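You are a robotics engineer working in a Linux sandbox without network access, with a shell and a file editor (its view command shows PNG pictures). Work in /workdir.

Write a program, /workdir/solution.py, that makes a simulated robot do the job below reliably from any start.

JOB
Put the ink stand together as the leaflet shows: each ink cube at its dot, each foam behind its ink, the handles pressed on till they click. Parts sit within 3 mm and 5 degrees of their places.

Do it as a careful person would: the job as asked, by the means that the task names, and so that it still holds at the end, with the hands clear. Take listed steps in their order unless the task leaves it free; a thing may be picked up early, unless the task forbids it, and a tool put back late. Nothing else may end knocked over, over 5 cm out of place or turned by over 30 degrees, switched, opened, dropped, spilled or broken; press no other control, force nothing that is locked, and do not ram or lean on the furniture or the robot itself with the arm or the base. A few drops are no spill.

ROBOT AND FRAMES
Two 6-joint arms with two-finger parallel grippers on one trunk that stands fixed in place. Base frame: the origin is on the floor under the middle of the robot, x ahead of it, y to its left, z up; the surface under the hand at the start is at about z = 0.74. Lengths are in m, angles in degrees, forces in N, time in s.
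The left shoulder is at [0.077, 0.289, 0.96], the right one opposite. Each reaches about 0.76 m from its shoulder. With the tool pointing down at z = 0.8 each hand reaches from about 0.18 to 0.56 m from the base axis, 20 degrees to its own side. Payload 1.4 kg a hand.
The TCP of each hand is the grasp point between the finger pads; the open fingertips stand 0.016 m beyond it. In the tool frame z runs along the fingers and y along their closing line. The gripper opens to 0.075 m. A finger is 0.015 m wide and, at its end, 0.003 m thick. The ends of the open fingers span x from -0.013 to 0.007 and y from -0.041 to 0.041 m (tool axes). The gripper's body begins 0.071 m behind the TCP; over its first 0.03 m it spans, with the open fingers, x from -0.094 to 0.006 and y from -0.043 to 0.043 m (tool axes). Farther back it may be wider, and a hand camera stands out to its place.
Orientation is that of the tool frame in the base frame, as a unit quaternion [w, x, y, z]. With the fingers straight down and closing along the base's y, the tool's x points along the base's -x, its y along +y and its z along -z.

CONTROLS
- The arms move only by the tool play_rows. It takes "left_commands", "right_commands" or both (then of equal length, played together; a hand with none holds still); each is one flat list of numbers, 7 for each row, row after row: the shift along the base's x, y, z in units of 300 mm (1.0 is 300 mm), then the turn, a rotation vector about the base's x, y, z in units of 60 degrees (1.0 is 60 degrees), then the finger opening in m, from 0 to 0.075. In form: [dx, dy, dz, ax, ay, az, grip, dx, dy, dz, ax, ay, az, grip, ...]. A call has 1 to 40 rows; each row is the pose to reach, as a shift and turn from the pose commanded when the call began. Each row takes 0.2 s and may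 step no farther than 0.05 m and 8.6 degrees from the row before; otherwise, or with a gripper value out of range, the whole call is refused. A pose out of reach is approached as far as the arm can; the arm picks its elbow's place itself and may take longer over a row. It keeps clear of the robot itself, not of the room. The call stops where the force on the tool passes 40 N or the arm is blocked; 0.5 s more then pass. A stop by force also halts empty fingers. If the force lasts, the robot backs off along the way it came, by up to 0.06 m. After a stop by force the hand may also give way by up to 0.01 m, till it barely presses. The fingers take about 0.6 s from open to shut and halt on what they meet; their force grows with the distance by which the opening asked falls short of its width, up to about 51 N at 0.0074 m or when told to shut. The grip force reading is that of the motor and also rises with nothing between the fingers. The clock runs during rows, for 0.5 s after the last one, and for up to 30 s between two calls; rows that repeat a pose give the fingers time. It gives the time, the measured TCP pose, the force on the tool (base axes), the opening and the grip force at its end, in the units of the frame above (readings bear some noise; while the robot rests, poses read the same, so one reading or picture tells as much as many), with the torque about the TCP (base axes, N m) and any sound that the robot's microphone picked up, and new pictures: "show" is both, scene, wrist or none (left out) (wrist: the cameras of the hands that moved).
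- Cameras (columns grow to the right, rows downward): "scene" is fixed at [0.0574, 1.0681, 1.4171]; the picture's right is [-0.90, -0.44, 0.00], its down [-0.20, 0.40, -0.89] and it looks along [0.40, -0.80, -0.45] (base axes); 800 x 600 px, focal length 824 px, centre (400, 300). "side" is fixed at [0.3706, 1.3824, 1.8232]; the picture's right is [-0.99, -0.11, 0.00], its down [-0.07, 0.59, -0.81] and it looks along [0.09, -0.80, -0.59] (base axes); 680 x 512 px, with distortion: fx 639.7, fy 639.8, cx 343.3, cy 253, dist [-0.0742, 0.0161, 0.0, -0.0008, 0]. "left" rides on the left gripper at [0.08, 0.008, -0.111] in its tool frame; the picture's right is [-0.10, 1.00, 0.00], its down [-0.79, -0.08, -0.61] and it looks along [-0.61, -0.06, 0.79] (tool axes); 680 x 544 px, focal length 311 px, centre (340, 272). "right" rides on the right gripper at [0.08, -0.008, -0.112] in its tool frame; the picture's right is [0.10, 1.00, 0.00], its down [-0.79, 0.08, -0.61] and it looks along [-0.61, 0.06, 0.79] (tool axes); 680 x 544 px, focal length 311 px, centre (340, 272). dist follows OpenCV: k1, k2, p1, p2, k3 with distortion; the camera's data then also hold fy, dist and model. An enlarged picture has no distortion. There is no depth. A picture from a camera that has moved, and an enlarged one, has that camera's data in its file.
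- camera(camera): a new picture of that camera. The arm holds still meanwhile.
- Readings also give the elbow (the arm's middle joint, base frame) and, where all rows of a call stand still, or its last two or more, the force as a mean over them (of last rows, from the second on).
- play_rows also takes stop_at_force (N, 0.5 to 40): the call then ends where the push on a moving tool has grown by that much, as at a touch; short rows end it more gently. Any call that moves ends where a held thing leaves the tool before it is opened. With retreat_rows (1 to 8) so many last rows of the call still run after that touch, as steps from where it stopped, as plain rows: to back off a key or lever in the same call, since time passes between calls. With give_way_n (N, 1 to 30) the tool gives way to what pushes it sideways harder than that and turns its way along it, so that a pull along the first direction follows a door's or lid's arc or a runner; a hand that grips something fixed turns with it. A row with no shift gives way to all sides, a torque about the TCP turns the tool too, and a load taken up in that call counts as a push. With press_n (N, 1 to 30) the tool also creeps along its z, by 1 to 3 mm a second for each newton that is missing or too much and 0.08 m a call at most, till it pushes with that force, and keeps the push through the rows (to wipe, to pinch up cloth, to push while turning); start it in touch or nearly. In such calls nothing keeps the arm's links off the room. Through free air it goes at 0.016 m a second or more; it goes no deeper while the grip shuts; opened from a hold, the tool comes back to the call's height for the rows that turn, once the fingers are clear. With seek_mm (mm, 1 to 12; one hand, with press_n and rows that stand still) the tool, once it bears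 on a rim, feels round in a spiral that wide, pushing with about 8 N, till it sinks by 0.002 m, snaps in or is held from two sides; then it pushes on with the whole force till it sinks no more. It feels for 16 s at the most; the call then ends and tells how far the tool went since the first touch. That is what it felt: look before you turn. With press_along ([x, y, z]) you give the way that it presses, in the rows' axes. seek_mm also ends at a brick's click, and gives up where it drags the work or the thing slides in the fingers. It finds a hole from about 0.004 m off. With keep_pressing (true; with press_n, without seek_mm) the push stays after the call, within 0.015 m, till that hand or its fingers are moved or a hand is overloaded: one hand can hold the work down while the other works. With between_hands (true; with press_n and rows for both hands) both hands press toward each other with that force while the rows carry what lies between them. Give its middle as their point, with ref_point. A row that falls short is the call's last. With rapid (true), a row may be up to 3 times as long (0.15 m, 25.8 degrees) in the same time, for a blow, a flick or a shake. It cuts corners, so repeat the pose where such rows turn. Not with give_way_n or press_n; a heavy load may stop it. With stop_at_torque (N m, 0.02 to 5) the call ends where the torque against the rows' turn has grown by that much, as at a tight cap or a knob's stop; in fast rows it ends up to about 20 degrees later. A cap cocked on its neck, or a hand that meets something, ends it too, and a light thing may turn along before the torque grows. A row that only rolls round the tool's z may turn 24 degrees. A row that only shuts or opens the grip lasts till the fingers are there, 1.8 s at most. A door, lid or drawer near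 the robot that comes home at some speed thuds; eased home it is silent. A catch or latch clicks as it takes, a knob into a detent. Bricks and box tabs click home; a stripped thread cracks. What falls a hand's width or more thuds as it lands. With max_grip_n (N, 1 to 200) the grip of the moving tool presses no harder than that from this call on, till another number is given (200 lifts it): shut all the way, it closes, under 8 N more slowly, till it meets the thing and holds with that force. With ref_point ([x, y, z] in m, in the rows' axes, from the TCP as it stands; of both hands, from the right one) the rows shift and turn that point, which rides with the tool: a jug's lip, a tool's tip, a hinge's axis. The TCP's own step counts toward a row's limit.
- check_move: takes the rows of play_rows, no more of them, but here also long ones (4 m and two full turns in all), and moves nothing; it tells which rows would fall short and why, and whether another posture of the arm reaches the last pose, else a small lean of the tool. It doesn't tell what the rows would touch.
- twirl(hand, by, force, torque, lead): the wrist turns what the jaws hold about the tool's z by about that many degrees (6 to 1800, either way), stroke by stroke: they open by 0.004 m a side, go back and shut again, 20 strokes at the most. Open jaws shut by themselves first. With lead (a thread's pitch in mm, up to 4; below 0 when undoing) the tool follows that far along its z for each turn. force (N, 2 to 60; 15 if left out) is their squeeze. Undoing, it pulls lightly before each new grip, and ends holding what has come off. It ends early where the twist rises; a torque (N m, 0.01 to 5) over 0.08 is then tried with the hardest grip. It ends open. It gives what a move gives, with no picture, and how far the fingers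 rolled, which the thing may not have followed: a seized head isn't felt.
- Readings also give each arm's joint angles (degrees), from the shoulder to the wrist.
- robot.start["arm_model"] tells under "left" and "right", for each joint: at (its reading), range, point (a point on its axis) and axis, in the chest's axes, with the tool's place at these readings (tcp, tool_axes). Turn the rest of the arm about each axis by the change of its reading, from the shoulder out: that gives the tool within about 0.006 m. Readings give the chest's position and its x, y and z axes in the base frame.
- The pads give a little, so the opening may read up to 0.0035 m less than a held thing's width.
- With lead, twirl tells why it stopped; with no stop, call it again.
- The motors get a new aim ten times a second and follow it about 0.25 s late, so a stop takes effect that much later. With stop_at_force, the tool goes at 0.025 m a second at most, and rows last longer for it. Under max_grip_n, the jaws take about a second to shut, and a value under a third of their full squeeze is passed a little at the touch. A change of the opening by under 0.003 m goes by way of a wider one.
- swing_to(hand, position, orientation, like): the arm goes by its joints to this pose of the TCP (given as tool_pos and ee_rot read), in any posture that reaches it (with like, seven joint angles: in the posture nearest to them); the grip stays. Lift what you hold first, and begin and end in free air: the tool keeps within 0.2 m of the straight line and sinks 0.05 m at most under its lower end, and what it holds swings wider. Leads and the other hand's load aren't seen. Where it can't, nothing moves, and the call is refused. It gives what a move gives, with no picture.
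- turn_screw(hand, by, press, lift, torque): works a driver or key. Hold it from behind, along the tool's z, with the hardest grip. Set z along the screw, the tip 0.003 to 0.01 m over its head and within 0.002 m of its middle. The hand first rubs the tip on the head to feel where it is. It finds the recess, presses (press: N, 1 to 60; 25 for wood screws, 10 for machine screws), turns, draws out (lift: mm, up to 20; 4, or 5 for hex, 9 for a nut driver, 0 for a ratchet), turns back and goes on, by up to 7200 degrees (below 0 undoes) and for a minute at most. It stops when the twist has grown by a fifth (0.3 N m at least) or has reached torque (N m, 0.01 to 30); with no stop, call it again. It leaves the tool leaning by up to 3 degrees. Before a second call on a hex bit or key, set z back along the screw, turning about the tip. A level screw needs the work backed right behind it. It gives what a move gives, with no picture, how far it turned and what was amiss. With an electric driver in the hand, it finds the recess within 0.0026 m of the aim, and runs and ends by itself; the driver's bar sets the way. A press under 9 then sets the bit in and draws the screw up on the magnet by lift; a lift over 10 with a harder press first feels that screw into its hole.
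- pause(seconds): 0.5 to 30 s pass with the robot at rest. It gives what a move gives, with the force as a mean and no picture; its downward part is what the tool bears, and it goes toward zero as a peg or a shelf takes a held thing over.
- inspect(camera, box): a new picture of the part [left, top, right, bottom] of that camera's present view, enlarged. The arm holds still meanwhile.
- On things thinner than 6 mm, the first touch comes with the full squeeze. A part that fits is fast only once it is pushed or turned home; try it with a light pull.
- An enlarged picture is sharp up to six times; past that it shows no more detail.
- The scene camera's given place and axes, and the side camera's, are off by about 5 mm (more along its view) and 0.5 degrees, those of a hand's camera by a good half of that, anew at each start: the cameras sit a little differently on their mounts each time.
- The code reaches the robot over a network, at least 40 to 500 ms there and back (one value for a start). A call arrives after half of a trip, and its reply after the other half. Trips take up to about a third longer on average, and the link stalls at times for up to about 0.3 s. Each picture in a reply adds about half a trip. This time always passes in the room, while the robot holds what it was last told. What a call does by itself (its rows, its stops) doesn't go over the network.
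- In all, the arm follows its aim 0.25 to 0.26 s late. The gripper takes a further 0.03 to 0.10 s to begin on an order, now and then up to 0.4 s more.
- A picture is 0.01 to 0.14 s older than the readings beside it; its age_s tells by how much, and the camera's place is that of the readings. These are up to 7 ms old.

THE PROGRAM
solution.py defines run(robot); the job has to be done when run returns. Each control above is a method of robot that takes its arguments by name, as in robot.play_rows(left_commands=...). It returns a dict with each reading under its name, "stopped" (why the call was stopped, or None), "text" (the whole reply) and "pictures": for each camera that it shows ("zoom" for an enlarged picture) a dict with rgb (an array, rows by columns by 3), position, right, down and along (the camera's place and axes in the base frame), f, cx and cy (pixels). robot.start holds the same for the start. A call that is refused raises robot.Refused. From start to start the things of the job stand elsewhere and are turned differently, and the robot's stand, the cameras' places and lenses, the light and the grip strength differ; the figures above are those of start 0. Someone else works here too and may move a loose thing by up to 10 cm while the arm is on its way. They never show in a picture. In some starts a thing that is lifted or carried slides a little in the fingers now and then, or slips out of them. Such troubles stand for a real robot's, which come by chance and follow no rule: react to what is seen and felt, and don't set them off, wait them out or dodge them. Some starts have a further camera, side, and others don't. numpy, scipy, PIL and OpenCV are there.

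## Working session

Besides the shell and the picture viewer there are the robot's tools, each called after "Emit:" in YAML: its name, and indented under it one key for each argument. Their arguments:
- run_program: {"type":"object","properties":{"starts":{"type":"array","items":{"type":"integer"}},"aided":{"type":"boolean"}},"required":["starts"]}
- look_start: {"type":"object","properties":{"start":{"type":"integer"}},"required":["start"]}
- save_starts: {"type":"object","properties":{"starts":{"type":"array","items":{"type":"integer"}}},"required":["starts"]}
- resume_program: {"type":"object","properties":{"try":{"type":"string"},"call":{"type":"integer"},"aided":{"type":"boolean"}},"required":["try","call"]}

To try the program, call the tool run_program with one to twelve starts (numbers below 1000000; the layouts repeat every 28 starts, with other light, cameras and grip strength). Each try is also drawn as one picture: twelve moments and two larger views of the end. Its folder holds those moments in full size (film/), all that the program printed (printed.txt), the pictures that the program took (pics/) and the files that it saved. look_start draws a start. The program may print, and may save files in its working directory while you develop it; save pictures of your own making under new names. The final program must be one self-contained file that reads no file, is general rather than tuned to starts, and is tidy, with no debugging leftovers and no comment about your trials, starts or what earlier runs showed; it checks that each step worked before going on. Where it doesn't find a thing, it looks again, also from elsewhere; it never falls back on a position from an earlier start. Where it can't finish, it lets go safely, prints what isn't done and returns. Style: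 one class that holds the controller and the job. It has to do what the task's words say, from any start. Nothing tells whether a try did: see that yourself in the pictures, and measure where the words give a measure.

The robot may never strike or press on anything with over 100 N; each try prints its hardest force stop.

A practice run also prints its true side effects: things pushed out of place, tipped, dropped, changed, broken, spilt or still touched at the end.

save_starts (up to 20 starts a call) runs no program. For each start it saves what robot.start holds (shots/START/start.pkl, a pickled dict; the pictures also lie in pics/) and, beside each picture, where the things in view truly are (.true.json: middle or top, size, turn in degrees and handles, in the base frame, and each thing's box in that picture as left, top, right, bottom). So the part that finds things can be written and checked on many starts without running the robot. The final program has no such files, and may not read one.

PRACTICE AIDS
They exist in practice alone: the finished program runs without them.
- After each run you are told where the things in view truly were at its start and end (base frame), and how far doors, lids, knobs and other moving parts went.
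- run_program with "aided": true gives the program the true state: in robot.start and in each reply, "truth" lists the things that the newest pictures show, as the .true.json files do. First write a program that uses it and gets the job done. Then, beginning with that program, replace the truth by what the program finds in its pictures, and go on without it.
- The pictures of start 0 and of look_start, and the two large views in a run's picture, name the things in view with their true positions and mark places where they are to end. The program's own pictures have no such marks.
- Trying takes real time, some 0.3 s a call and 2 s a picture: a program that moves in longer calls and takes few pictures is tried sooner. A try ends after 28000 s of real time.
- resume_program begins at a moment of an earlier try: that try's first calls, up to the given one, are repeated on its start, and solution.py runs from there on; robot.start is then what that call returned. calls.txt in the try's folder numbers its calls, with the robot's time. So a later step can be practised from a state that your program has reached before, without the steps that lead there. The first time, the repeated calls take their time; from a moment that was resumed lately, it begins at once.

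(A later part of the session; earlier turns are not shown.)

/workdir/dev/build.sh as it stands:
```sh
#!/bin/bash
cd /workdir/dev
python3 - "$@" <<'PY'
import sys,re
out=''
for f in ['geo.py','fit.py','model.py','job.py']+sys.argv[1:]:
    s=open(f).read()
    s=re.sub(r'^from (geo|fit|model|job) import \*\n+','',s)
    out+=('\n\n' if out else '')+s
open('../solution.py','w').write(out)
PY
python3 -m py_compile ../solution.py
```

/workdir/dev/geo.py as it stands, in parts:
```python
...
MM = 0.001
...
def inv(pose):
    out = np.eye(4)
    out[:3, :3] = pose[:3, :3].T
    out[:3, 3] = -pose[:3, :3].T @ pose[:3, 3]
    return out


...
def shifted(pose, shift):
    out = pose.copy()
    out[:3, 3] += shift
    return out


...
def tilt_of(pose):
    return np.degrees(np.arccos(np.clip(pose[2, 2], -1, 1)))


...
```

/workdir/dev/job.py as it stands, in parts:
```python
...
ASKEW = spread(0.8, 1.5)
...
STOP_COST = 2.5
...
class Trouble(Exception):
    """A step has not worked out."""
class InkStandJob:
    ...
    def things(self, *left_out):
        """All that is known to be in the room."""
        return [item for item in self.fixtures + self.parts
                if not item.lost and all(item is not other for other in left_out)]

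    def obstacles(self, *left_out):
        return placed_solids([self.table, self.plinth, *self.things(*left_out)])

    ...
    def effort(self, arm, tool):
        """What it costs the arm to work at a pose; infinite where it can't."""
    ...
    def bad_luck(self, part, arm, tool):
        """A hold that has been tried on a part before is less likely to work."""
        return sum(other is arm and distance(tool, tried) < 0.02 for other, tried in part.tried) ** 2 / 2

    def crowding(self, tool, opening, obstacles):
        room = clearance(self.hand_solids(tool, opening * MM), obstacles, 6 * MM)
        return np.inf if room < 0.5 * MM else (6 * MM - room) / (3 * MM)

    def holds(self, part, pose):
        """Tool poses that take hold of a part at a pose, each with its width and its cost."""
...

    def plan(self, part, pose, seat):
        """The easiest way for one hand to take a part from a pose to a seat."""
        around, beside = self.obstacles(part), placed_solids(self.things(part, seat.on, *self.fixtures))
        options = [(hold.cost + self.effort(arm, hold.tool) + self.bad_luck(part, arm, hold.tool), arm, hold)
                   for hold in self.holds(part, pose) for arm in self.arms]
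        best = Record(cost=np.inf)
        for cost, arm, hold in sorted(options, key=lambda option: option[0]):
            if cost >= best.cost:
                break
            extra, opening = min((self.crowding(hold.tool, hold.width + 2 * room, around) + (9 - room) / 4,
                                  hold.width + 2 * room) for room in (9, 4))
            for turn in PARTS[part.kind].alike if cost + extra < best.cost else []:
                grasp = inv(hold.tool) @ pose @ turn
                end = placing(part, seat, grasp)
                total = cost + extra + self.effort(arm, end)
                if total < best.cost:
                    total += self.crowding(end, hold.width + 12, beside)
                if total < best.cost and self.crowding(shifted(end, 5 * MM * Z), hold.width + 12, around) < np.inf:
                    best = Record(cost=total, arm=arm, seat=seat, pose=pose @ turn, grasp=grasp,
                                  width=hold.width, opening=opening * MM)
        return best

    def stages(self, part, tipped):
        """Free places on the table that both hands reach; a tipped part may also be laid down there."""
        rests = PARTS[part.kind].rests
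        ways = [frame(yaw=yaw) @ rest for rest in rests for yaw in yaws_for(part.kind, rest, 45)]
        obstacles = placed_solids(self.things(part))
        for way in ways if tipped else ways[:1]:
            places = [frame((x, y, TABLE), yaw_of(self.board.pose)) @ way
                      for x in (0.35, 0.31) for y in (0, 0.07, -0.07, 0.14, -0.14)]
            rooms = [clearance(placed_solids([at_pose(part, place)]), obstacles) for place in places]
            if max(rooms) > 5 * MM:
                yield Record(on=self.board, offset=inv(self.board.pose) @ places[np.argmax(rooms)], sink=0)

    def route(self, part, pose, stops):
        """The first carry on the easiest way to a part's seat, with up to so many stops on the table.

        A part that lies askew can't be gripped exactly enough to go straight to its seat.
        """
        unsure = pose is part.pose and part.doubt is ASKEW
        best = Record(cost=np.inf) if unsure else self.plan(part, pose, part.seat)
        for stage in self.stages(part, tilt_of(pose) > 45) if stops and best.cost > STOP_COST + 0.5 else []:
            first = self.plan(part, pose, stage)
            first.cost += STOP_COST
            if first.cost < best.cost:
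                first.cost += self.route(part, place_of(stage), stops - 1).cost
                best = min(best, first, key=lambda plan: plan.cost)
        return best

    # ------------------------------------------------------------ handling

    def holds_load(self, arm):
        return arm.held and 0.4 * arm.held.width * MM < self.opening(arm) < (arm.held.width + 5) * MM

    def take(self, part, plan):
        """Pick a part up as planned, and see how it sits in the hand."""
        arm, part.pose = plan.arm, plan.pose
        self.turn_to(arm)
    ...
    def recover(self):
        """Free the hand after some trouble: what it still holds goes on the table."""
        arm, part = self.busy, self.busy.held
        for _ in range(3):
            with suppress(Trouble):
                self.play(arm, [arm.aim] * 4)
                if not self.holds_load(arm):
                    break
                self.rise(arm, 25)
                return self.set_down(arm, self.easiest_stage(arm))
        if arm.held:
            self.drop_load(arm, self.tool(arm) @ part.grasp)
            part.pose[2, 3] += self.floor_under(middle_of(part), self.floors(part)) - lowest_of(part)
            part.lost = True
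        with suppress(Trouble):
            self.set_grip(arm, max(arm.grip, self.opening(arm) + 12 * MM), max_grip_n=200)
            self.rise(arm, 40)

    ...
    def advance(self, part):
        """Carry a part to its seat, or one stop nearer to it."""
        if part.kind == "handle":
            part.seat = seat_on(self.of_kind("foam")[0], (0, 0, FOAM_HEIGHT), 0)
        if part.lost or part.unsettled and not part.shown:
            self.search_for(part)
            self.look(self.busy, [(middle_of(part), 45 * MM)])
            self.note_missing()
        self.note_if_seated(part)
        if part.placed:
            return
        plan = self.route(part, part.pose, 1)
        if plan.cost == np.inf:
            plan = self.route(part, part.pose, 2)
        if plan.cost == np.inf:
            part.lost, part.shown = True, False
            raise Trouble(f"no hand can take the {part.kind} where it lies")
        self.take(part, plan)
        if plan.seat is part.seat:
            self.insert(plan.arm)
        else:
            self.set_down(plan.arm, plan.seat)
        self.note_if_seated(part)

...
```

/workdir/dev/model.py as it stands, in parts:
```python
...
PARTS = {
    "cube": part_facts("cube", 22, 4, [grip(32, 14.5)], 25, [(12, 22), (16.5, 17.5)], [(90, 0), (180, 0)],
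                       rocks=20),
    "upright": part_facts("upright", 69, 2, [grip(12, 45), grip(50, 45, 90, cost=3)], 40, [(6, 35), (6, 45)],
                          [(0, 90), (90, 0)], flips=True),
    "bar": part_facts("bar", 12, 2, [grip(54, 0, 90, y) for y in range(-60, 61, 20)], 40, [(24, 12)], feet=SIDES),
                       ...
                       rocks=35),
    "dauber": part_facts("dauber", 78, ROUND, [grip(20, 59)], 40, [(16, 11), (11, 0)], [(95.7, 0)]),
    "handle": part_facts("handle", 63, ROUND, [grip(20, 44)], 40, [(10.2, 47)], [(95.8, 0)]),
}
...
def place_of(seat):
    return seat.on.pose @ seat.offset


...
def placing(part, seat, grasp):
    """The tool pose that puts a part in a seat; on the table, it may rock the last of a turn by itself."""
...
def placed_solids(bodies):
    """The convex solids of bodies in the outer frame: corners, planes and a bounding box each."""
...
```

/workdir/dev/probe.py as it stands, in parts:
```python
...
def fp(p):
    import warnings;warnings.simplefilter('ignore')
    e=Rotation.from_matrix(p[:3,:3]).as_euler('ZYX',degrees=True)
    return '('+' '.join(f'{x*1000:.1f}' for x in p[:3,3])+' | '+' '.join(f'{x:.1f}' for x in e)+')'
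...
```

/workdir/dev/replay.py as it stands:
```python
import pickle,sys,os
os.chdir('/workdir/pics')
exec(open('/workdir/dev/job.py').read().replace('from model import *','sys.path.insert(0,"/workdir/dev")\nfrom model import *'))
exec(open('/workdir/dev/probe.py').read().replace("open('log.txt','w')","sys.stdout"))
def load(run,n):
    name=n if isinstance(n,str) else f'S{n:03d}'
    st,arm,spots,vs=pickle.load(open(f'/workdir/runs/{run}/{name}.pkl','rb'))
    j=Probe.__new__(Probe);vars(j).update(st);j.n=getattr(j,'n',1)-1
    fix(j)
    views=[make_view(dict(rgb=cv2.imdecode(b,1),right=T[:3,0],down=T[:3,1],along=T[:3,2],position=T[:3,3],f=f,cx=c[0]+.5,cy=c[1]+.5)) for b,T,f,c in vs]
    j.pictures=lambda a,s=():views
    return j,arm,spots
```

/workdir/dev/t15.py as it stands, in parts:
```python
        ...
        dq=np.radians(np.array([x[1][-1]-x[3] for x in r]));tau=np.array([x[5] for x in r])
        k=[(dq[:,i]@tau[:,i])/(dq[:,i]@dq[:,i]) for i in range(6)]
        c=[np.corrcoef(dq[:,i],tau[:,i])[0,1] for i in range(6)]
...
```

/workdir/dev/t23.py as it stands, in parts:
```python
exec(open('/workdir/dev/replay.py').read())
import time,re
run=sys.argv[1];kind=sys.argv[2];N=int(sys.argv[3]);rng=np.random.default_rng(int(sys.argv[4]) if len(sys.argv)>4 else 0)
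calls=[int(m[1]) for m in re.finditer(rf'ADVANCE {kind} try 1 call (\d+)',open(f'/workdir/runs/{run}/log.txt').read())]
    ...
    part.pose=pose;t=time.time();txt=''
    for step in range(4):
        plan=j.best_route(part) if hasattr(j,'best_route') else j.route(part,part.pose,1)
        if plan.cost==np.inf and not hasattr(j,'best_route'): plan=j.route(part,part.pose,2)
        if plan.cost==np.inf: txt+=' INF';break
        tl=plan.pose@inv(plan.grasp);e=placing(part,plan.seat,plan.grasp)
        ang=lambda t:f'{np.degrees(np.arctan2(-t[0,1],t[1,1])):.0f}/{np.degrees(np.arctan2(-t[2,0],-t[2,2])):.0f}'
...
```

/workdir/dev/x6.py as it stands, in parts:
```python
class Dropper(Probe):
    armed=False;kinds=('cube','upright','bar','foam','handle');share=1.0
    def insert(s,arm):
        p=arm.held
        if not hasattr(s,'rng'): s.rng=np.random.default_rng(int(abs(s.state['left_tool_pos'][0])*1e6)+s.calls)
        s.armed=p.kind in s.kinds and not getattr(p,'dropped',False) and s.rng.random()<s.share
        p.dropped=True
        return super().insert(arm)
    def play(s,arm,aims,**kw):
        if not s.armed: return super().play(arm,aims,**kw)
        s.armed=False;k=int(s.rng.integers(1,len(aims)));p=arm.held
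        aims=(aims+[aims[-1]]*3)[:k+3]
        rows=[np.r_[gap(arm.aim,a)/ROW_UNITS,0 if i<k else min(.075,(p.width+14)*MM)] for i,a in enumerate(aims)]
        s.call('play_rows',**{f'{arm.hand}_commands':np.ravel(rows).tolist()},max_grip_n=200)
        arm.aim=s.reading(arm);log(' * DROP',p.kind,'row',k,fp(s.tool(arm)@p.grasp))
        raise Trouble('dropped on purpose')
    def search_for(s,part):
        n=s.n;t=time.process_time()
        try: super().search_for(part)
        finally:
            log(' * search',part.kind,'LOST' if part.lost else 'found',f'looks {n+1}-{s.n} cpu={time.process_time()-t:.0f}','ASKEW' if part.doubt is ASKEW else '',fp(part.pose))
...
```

```bash
cd /workdir/dev; sed -i 's/\[grip(32, 14.5)\], 25/[grip(32, 14.5), grip(32, 7.5, cost=1)], 25/; s/rocks=20/rocks=24/' model.py; cat > t24.py <<'EOF'
exec(open('/workdir/dev/replay.py').read())
j,_,_=load('020_start12','A011');part=j.in_work
ang=lambda t:f'{np.degrees(np.arctan2(-t[0,1],t[1,1])):.0f}/{np.degrees(np.arctan2(-t[2,0],-t[2,2])):.0f}'
S=list(j.stages(part,True))
for st in S:
    p=place_of(st)
    print(fp(p),' '.join(f'{j.plan(part,p,s).cost:5.1f}' for s in [part.seat]+S))
EOF
python3 t24.py;  timeout 250 python3 t23.py 020_start12 cube 12 1
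```

```text
(350.0 -0.0 740.0 | -0.7 0.0 0.0)   0.2   0.0   0.1   inf   inf   3.5   3.4   inf   3.4   3.8   inf   inf   inf
(350.0 -0.0 740.0 | 44.3 0.0 0.0)   0.3   0.1   0.3   inf   inf   inf   inf   inf   inf   inf   inf   inf   inf
(339.0 0.1 756.0 | -0.7 90.0 0.0)   inf   3.1   3.0   0.0   0.1   0.3   inf   inf   inf   0.3   0.2   inf   inf
(342.1 -7.7 756.0 | 44.3 90.0 0.0)   inf   inf   inf   0.1   0.3   0.4   inf   inf   inf   0.4   0.3   inf   inf
(349.9 -11.0 756.0 | 89.3 90.0 0.0)   inf   5.5   5.4   0.3   0.4   0.6   0.5   0.3   0.4   inf   0.5   3.8   3.7
(357.7 -7.9 756.0 | 134.3 90.0 0.0)   7.1   inf   inf   inf   inf   0.5   0.3   0.2   0.3   0.5   inf   inf   inf
(361.0 -0.1 756.0 | 179.3 90.0 0.0)   inf   inf   inf   inf   inf   0.3   0.2   0.0   0.1   0.3   inf   3.1   3.0
(357.9 7.7 756.0 | -135.7 90.0 0.0)   6.5   inf   inf   inf   inf   0.4   0.3   0.1   0.3   0.4   inf   inf   inf
(350.1 11.0 756.0 | -90.7 90.0 0.0)   6.6   3.8   3.7   0.3   0.4   inf   0.5   0.3   0.4   0.6   0.5   4.5   4.4
(342.3 7.9 756.0 | -45.7 90.0 0.0)   inf   inf   inf   0.2   0.3   0.5   inf   inf   inf   0.5   0.3   inf   inf
(350.0 -0.0 762.0 | 179.3 0.0 180.0)   inf   inf   inf   inf   4.4   4.8   inf   inf   inf   4.5   4.4   1.0   1.1
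(350.0 -0.0 762.0 | -135.7 0.0 -180.0)   inf   inf   inf   inf   inf   inf   inf   inf   inf   inf   inf   1.1   1.3
rest1 rel [ -20. -111.   16.] yaw -28 t=3  [l 10.5 -28/25>-91/25] [l 6.5 -91/-20>-46/46] [r 0.3 44/10>-1/10]
rest2 rel [ -53. -195.  -11.] yaw -79 t=16  [r 16.3 101/-20>89/46] [r 9.0 89/-15>44/51] [l 0.2 44/5>-1/5]
rest1 rel [-126.  -13.  -15.] yaw -80 t=2  [r 7.9 -80/-25>44/41] [l 0.1 44/0>-1/-0]
rest1 rel [-24. -74.  16.] yaw 100 t=4  [r 9.5 -80/0>44/0] [r 6.5 44/45>-91/-45]
rest2 rel [ -26. -170.  -11.] yaw 66 t=9  INF
rest2 rel [   0. -105.   11.] yaw 151 t=9  INF
rest2 rel [-48. -45.  11.] yaw -104 t=5  [l 13.5 76/-25>-91/41] [l 6.5 -91/-20>-46/46] [r 0.3 44/10>-1/10]
rest2 rel [  0. -28.  11.] yaw -45 t=8  INF
rest1 rel [-104. -121.  -15.] yaw 81 t=16  [r 12.4 81/0>-1/0] [l 6.6 -1/-20>-46/46] [l 0.1 44/0>-1/-0]
rest2 rel [ -61. -161.  -11.] yaw -88 t=18  [r 15.1 -88/-25>89/41] [r 8.2 89/-20>44/46] [r 0.3 44/10>-1/10]
rest1 rel [ -32. -201.   -6.] yaw -45 t=13  [r 10.5 -45/10>-1/10] [l 6.7 -1/-20>-91/46] [l 0.0 -1/5>-1/5]
rest1 rel [  -9. -151.   -6.] yaw 122 t=18  [r 11.9 -58/-5>89/-5] [l 6.3 -91/-20>-46/46] [l 0.1 44/0>-1/-0]
cube 9 of 12
```

```bash
cd /workdir/dev; python3 - <<'EOF'
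s=open('job.py').read()
a=s.index('    def plan(self');b=s.index('    def stages(')
s=s[:a]+'''    def picks(self, part, pose):
        """The holds that a hand can reach and has room for, the easiest first."""
        around, picks = self.obstacles(part), []
        for hold, arm in itertools.product(self.holds(part, pose), self.arms):
            cost = hold.cost + self.effort(arm, hold.tool) + self.bad_luck(part, arm, hold.tool)
            if cost < np.inf:
                extra, opening = min((self.crowding(hold.tool, hold.width + 2 * room, around) + (9 - room) / 4,
                                      hold.width + 2 * room) for room in (9, 4))
                picks.append(Record(arm=arm, tool=hold.tool, width=hold.width, opening=opening * MM, cost=cost + extra))
        return sorted(picks, key=lambda pick: pick.cost)

    def plan(self, part, pose, picks, seat):
        """The easiest way for one hand to take a part from a pose to a seat."""
        around, beside = self.obstacles(part), placed_solids(self.things(part, seat.on, *self.fixtures))
        best = Record(cost=np.inf)
        for pick, turn in itertools.product(picks, PARTS[part.kind].alike):
            if pick.cost >= best.cost:
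                break
            grasp = inv(pick.tool) @ pose @ turn
            end = placing(part, seat, grasp)
            cost = pick.cost + self.effort(pick.arm, end)
            if cost < best.cost:
                cost += self.crowding(end, pick.width + 12, beside)
            if cost < best.cost and self.crowding(shifted(end, 5 * MM * Z), pick.width + 12, around) < np.inf:
                best = Record(**{**vars(pick), "cost": cost}, seat=seat, pose=pose @ turn, grasp=grasp)
        return best

'''+s[b:]
a=s.index('    def route(self');b=s.index('    # ------------------------------------------------------------ handling')
s=s[:a]+'''    def route(self, part):
        """The first carry on the easiest way to a part's seat, by stops on the table if need be.

        A part that lies askew can't be gripped exactly enough to go straight to its seat.
        """
        goal, *stops = (Record(end=end, cost=np.inf) for end in (part.seat, *self.stages(part, tilt_of(part.pose) > 45)))
        here, pose = Record(cost=0, first=None), part.pose
        while here is not goal:
            picks = self.picks(part, pose)
            for there in [goal] * bool(here.first or part.doubt is not ASKEW) + stops:
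                toll = here.cost + STOP_COST * (there is not goal)
                if toll < min(there.cost, goal.cost):
                    plan = self.plan(part, pose, picks, there.end)
                    if toll + plan.cost < there.cost:
                        there.cost, there.first = toll + plan.cost, here.first or plan
            here = min([goal, *stops], key=lambda stop: stop.cost)
            if here.cost == np.inf:
                part.lost = True
                raise Trouble(f"no hand can take the {part.kind} where it lies")
            stops, pose = [stop for stop in stops if stop is not here], place_of(here.end)
        return goal.first

'''+s[b:]
s=s.replace('''        plan = self.route(part, part.pose, 1)
        if plan.cost == np.inf:
            plan = self.route(part, part.pose, 2)
        if plan.cost == np.inf:
            part.lost, part.shown = True, False
            raise Trouble(f"no hand can take the {part.kind} where it lies")
''','''        plan = self.route(part)
''')
s=s.replace("                part.lost = True\n                raise Trouble(f\"no hand","                part.lost, part.shown = True, False\n                raise Trouble(f\"no hand")
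open('job.py','w').write(s)
s=open('t23.py').read()
a=s.index("        plan=j.best_route");b=s.index("        tl=plan.pose")
s=s[:a]+'''        try: plan=j.route(part)
        except Trouble: txt+=' INF';break
'''+s[b:]
s=s.replace('range(4)','range(6)').replace("import time,re","import time,re\nlog=lambda *a:None")
open('t23.py','w').write(s)
EOF
(timeout 570 python3 t23.py 020_start12 handle 8 > /tmp/c.txt 2>&1 &  (timeout 300 python3 t23.py 020_start12 upright 12 1; timeout 250 python3 t23.py 020_start12 cube 12 1) > /tmp/u.txt 2>&1; wait); cat /tmp/c.txt /tmp/u.txt
```

```text
rest1 rel [  87. -152.   -9.] yaw -28 t=10  [r 2.5 -29/15>86/14] [l 9.8 -91/45>89/-51]
rest1 rel [ 155. -259.   -9.] yaw 42 t=9  [r 2.8 42/35>88/35] [l 10.3 -91/45>89/-51]
rest1 rel [  56. -246.   -9.] yaw 54 t=14  [r 0.7 54/10>-1/10] [l 0.5 -1/0>-94/-1] [r 10.3 89/45>-91/-51]
rest1 rel [126.   4.  -9.] yaw -39 t=0  INF
rest1 rel [95. 43. -9.] yaw 120 t=0  INF
rest1 rel [ 112. -248.   -9.] yaw -161 t=5  [r 10.0 19/45>-91/-51]
rest1 rel [119.  27.  -9.] yaw -142 t=0  INF
rest1 rel [ 143. -185.   -9.] yaw -14 t=10  [r 2.7 -14/35>88/35] [l 10.3 -91/45>89/-51]
handle 5 of 8
rest2 rel [ 49. -37.  25.] yaw 91 t=2  [r 11.6 -89/-40>-1/50]
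rest2 rel [  5. 205.  17.] yaw -132 t=2  INF
rest1 rel [ -60. -164.  -16.] yaw -80 t=1  [r 9.6 10/45>-91/-45]
rest1 rel [ 12. 326. -16.] yaw 100 t=0  INF
rest1 rel [ 55. -95.   6.] yaw -158 t=3  [l 6.4 -68/35>44/35] [r 9.8 44/45>-91/-45]
rest1 rel [30. 83.  6.] yaw -177 t=2  [l 9.9 -87/45>89/-45]
rest2 rel [39. 81. 25.] yaw 151 t=2  [l 15.3 -29/55>44/-35] [r 0.8 44/20>-1/20]
rest2 rel [ 54. 166.   3.] yaw -86 t=2  [l 15.4 94/-35>-1/55]
rest2 rel [44. 65. 25.] yaw -57 t=2  [l 16.0 -57/55>44/-35] [r 0.8 44/20>-1/20]
rest2 rel [-20. 212.  17.] yaw 170 t=2  [l 15.2 -10/55>44/-35] [l 0.3 44/10>-1/10]
rest2 rel [ 21. -69.  25.] yaw 68 t=2  [r 15.5 68/55>-46/-35] [r 0.8 -46/20>-1/20]
rest2 rel [-22. 152.   3.] yaw -132 t=2  [l 20.3 48/-30>-1/60]
upright 10 of 12
rest1 rel [ -20. -111.   16.] yaw -28 t=6  [r 0.1 -28/0>-1/0] [l 3.0 -1/-25>-46/41] [r 0.3 44/10>-1/10]
rest2 rel [ -53. -195.  -11.] yaw -79 t=8  [r 4.8 101/-20>89/46] [r 6.3 89/-15>44/51] [l 0.2 44/5>-1/5]
rest1 rel [-126.  -13.  -15.] yaw -80 t=3  [r 5.2 -80/-25>44/41] [l 0.1 44/0>-1/-0]
rest1 rel [-24. -74.  16.] yaw 100 t=6  [r 0.3 100/5>-1/5] [l 3.0 -1/-25>-46/41] [r 0.3 44/10>-1/10]
rest2 rel [ -26. -170.  -11.] yaw 66 t=11  [r 1.0 -24/0>-1/0] [l 4.8 -91/-20>-91/46] [l 3.7 -91/-20>-46/46] [l 0.2 44/5>-1/5]
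rest2 rel [   0. -105.   11.] yaw 151 t=11  [r 1.2 -29/10>-1/10] [l 4.8 -91/-20>-91/46] [l 3.7 -91/-20>-46/46] [l 0.1 44/0>-1/-0]
rest2 rel [-48. -45.  11.] yaw -104 t=7  [l 4.4 76/-25>-91/41] [l 3.7 -91/-20>-46/46] [r 0.3 44/10>-1/10]
rest2 rel [  0. -28.  11.] yaw -45 t=10  [r 1.8 45/20>-1/20] [l 4.8 -91/-20>-91/46] [l 3.7 -91/-20>-46/46] [l 0.2 44/5>-1/5]
rest1 rel [-104. -121.  -15.] yaw 81 t=5  [r 3.3 81/0>-1/0] [l 4.0 -1/-20>-46/46] [l 0.1 44/0>-1/-0]
rest2 rel [ -61. -161.  -11.] yaw -88 t=7  [r 4.4 -88/-25>89/41] [r 5.4 89/-20>44/46] [r 0.3 44/10>-1/10]
rest1 rel [ -32. -201.   -6.] yaw -45 t=5  [r 1.3 -45/10>-1/10] [l 4.0 -1/-20>-46/46] [l 0.2 44/5>-1/5]
rest1 rel [  -9. -151.   -6.] yaw 122 t=5  [r 3.1 -58/-5>89/-5] [l 3.7 -91/-20>-46/46] [l 0.1 44/0>-1/-0]
cube 12 of 12
```

```bash
cd /workdir/dev; python3 - <<'EOF'
s=open('model.py').read()
s=s.replace("[(16, 11), (11, 0)], [(95.7, 0)]),","[(16, 11), (11, 0)], [(95.7, 0)], rocks=8),")
s=s.replace("[(10.2, 47)], [(95.8, 0)]),","[(10.2, 47)], [(95.8, 0)], rocks=12),")
open('model.py','w').write(s)
EOF
sed -i "s/kinds=('cube','upright','bar','foam','handle')/kinds=('foam','handle')/" x6.py; ./build.sh probe.py x6.py
```

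```text
(no output)
```

Emit:
run_program:
  starts: [23,24,25]
  aided: true

```text
start 23: the program ran to its end; ended at 627 s after 357 calls; force stops 1, the hardest at 40 N; side effects: none; picture: runs/023_start23/film.png
truly, at the start (base frame, m): beech upright middle [0.49, 0.195, 0.785], turned -90.0 degrees; beech upright middle [0.49, 0.275, 0.785], turned -90.0 degrees; well bar middle [0.605, 0.227, 0.765], turned -90.0 degrees; mint green ink cube middle [0.47, -0.248, 0.76], turned -90.0 degrees; mint green blending foam middle [0.535, -0.316, 0.756], turned -90.0 degrees; teal ink cube middle [0.464, -0.329, 0.76], turned -108.0 degrees; teal blending foam middle [0.547, -0.198, 0.756], turned 96.0 degrees; blue ink cube middle [0.47, -0.18, 0.76], turned -90.0 degrees; blue blending foam middle [0.535, -0.248, 0.756], turned -90.0 degrees; beech handle middle [0.601, -0.193, 0.78], turned 36.0 degrees; beech handle middle [0.6, -0.248, 0.78], turned -90.0 degrees; beech handle middle [0.6, -0.316, 0.78], turned -90.0 degrees; ink stand base middle [0.492, -0.005, 0.76], turned -90.0 degrees; ink project board middle [0.565, -0.005, 0.751], turned -90.0 degrees
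truly, at the end (base frame, m): beech upright middle [0.528, -0.107, 0.793], turned -89.0 degrees; beech upright middle [0.36, 0.012, 0.765], turned -90.0 degrees; well bar middle [0.605, 0.227, 0.765], turned -90.0 degrees; mint green ink cube middle [0.458, 0.053, 0.772], turned -90.0 degrees; mint green blending foam middle [0.535, -0.316, 0.756], turned -90.0 degrees; teal ink cube middle [0.46, -0.006, 0.772], turned -89.0 degrees; teal blending foam middle [0.547, -0.198, 0.756], turned 96.0 degrees; blue ink cube middle [0.46, -0.066, 0.772], turned -90.0 degrees; blue blending foam middle [0.535, -0.248, 0.756], turned -90.0 degrees; beech handle middle [0.601, -0.193, 0.78], turned 36.0 degrees; beech handle middle [0.6, -0.248, 0.78], turned -90.0 degrees; beech handle middle [0.6, -0.316, 0.78], turned -90.0 degrees; teal tea towel middle [0.507, 0.507, 0.749], its own corners [[0.405, 0.629, 0.741], [0.416, 0.385, 0.741], [0.596, 0.382, 0.742], [0.607, 0.627, 0.741]], 53% lying open; ink stand base middle [0.491, -0.006, 0.76], turned -89.0 degrees
Trying again: the left arm was stopped: out of reach.
Trying again: the upright isn't where it was.
Trying again: no hand can take the upright where it lies.
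Trying again: no hand can take the upright where it lies.
Trying again: no hand can take the upright where it lies.
Trying again: no hand can take the upright where it lies.
Trying again: no hand can take the upright where it lies.
Trying again: no hand can take the upright where it lies.
Trying again: no hand can take the upright where it lies.
Trying again: no hand can take the upright where it lies.
Trying again: no hand can take the upright where it lies.
Not finished: a upright couldn't be put in its place. Not in place: upright, bar, foam, foam, foam, handle, handle, handle.

start 24: the program ran to its end; ended at 1988 s after 762 calls; force stops 0; side effects: none; picture: runs/023_start24/film.png
truly, at the start (base frame, m): beech upright middle [0.49, 0.195, 0.785], turned -90.0 degrees; beech upright middle [0.49, 0.275, 0.785], turned -90.0 degrees; well bar middle [0.605, 0.227, 0.765], turned -90.0 degrees; mint green ink cube middle [0.47, -0.248, 0.76], turned -90.0 degrees; mint green blending foam middle [0.552, -0.327, 0.756], turned -84.0 degrees; teal ink cube middle [0.47, -0.316, 0.76], turned -90.0 degrees; teal blending foam middle [0.55, -0.167, 0.756], turned -144.0 degrees; blue ink cube middle [0.47, -0.18, 0.76], turned -90.0 degrees; blue blending foam middle [0.535, -0.248, 0.756], turned -90.0 degrees; beech handle middle [0.6, -0.18, 0.78], turned -90.0 degrees; beech handle middle [0.6, -0.248, 0.78], turned -90.0 degrees; beech handle middle [0.6, -0.316, 0.78], turned -90.0 degrees; ink stand base middle [0.492, -0.005, 0.76], turned -90.0 degrees; ink project board middle [0.565, -0.005, 0.751], turned -90.0 degrees
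truly, at the end (base frame, m): beech upright middle [0.527, -0.106, 0.793], turned -90.0 degrees; beech upright middle [0.527, 0.098, 0.793], turned -90.0 degrees; well bar middle [0.527, -0.004, 0.822], turned -90.0 degrees; mint green ink cube middle [0.46, 0.056, 0.772], turned -90.0 degrees; mint green blending foam middle [0.528, 0.057, 0.83], turned -62.0 degrees; teal ink cube middle [0.461, -0.005, 0.772], turned -90.0 degrees; teal blending foam middle [0.526, -0.005, 0.83], turned 142.0 degrees; blue ink cube middle [0.46, -0.065, 0.772], turned -90.0 degrees; blue blending foam middle [0.526, -0.065, 0.83], turned -13.0 degrees; beech handle middle [0.528, 0.057, 0.87], turned -70.0 degrees; beech handle middle [0.61, -0.063, 0.762], turned -91.0 degrees; beech handle middle [0.318, -0.042, 0.753], turned -88.0 degrees; teal tea towel middle [0.506, 0.507, 0.749], its own corners [[0.404, 0.629, 0.741], [0.416, 0.385, 0.741], [0.596, 0.383, 0.742], [0.606, 0.628, 0.741]], 53% lying open; ink stand base middle [0.492, -0.005, 0.76], turned -90.0 degrees
Trying again: dropped on purpose.
Trying again: dropped on purpose.
Trying again: dropped on purpose.
Trying again: dropped on purpose.
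Trying again: dropped on purpose.
Trying again: the handle isn't where it was.
Trying again: the handle wasn't found.
Trying again: dropped on purpose.
Trying again: the handle isn't where it was.
Trying again: the handle wasn't found.
Trying again: the handle isn't where it was.
Trying again: no hand can take the handle where it lies.
Trying again: the handle wasn't found.
Trying again: the handle wasn't found.
Trying again: the handle wasn't found.
Not finished: a handle couldn't be put in its place. Not in place: handle, handle.

start 25: the program ran to its end; ended at 2029 s after 1001 calls; force stops 0; side effects: none; picture: runs/023_start25/film.png
truly, at the start (base frame, m): beech upright middle [0.49, 0.195, 0.785], turned -90.0 degrees; beech upright middle [0.49, 0.275, 0.785], turned -90.0 degrees; well bar middle [0.605, 0.227, 0.765], turned -90.0 degrees; mint green ink cube middle [0.47, -0.248, 0.76], turned -90.0 degrees; mint green blending foam middle [0.535, -0.316, 0.756], turned -90.0 degrees; teal ink cube middle [0.47, -0.316, 0.76], turned -90.0 degrees; teal blending foam middle [0.535, -0.18, 0.756], turned -90.0 degrees; blue ink cube middle [0.47, -0.18, 0.76], turned -90.0 degrees; blue blending foam middle [0.535, -0.248, 0.756], turned -90.0 degrees; beech handle middle [0.592, -0.191, 0.78], turned 83.0 degrees; beech handle middle [0.6, -0.248, 0.78], turned -90.0 degrees; beech handle middle [0.6, -0.316, 0.78], turned -90.0 degrees; ink stand base middle [0.492, -0.005, 0.76], turned -90.0 degrees; ink project board middle [0.565, -0.005, 0.751], turned -90.0 degrees
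truly, at the end (base frame, m): beech upright middle [0.528, -0.107, 0.793], turned -90.0 degrees; beech upright middle [0.527, 0.097, 0.793], turned -90.0 degrees; well bar middle [0.527, -0.005, 0.822], turned -90.0 degrees; mint green ink cube middle [0.46, 0.055, 0.772], turned -89.0 degrees; mint green blending foam middle [0.528, 0.056, 0.83], turned -58.0 degrees; teal ink cube middle [0.46, -0.004, 0.772], turned -89.0 degrees; teal blending foam middle [0.526, -0.004, 0.83], turned -78.0 degrees; blue ink cube middle [0.461, -0.066, 0.772], turned -90.0 degrees; blue blending foam middle [0.529, -0.065, 0.83], turned -104.0 degrees; beech handle middle [0.528, 0.056, 0.87], turned 81.0 degrees; beech handle middle [0.614, -0.089, 0.762], turned -92.0 degrees; beech handle middle [0.314, -0.002, 0.753], turned -54.0 degrees; teal tea towel middle [0.507, 0.507, 0.749], its own corners [[0.405, 0.629, 0.741], [0.416, 0.385, 0.741], [0.596, 0.382, 0.742], [0.607, 0.627, 0.741]], 53% lying open; ink stand base middle [0.492, -0.005, 0.76], turned -90.0 degrees
Trying again: dropped on purpose.
Trying again: dropped on purpose.
Trying again: dropped on purpose.
Trying again: dropped on purpose.
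Trying again: dropped on purpose.
Trying again: no hand can take the handle where it lies.
Trying again: no hand can take the handle where it lies.
Trying again: no hand can take the handle where it lies.
Trying again: dropped on purpose.
Trying again: the handle didn't go into its place.
Trying again: the right camera doesn't show the stand.
Trying again: the right camera doesn't show the stand.
Trying again: the right camera doesn't show the stand.
Trying again: the right camera doesn't show the stand.
Trying again: the handle isn't where it was.
Trying again: the right camera doesn't show the stand.
Trying again: the right camera doesn't show the stand.
Trying again: the left camera doesn't show the stand.
Trying again: the left camera doesn't show the stand.
Trying again: no hand can take the handle where it lies.
Trying again: no hand can take the handle where it lies.
Trying again: no hand can take the handle where it lies.
Trying again: no hand can take the handle where it lies.
Trying again: the left camera doesn't show the stand.
Trying again: no hand can take the handle where it lies.
Trying again: no hand can take the handle where it lies.
Trying again: no hand can take the handle where it lies.
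Not finished: a handle couldn't be put in its place. Not in place: handle, handle.
```

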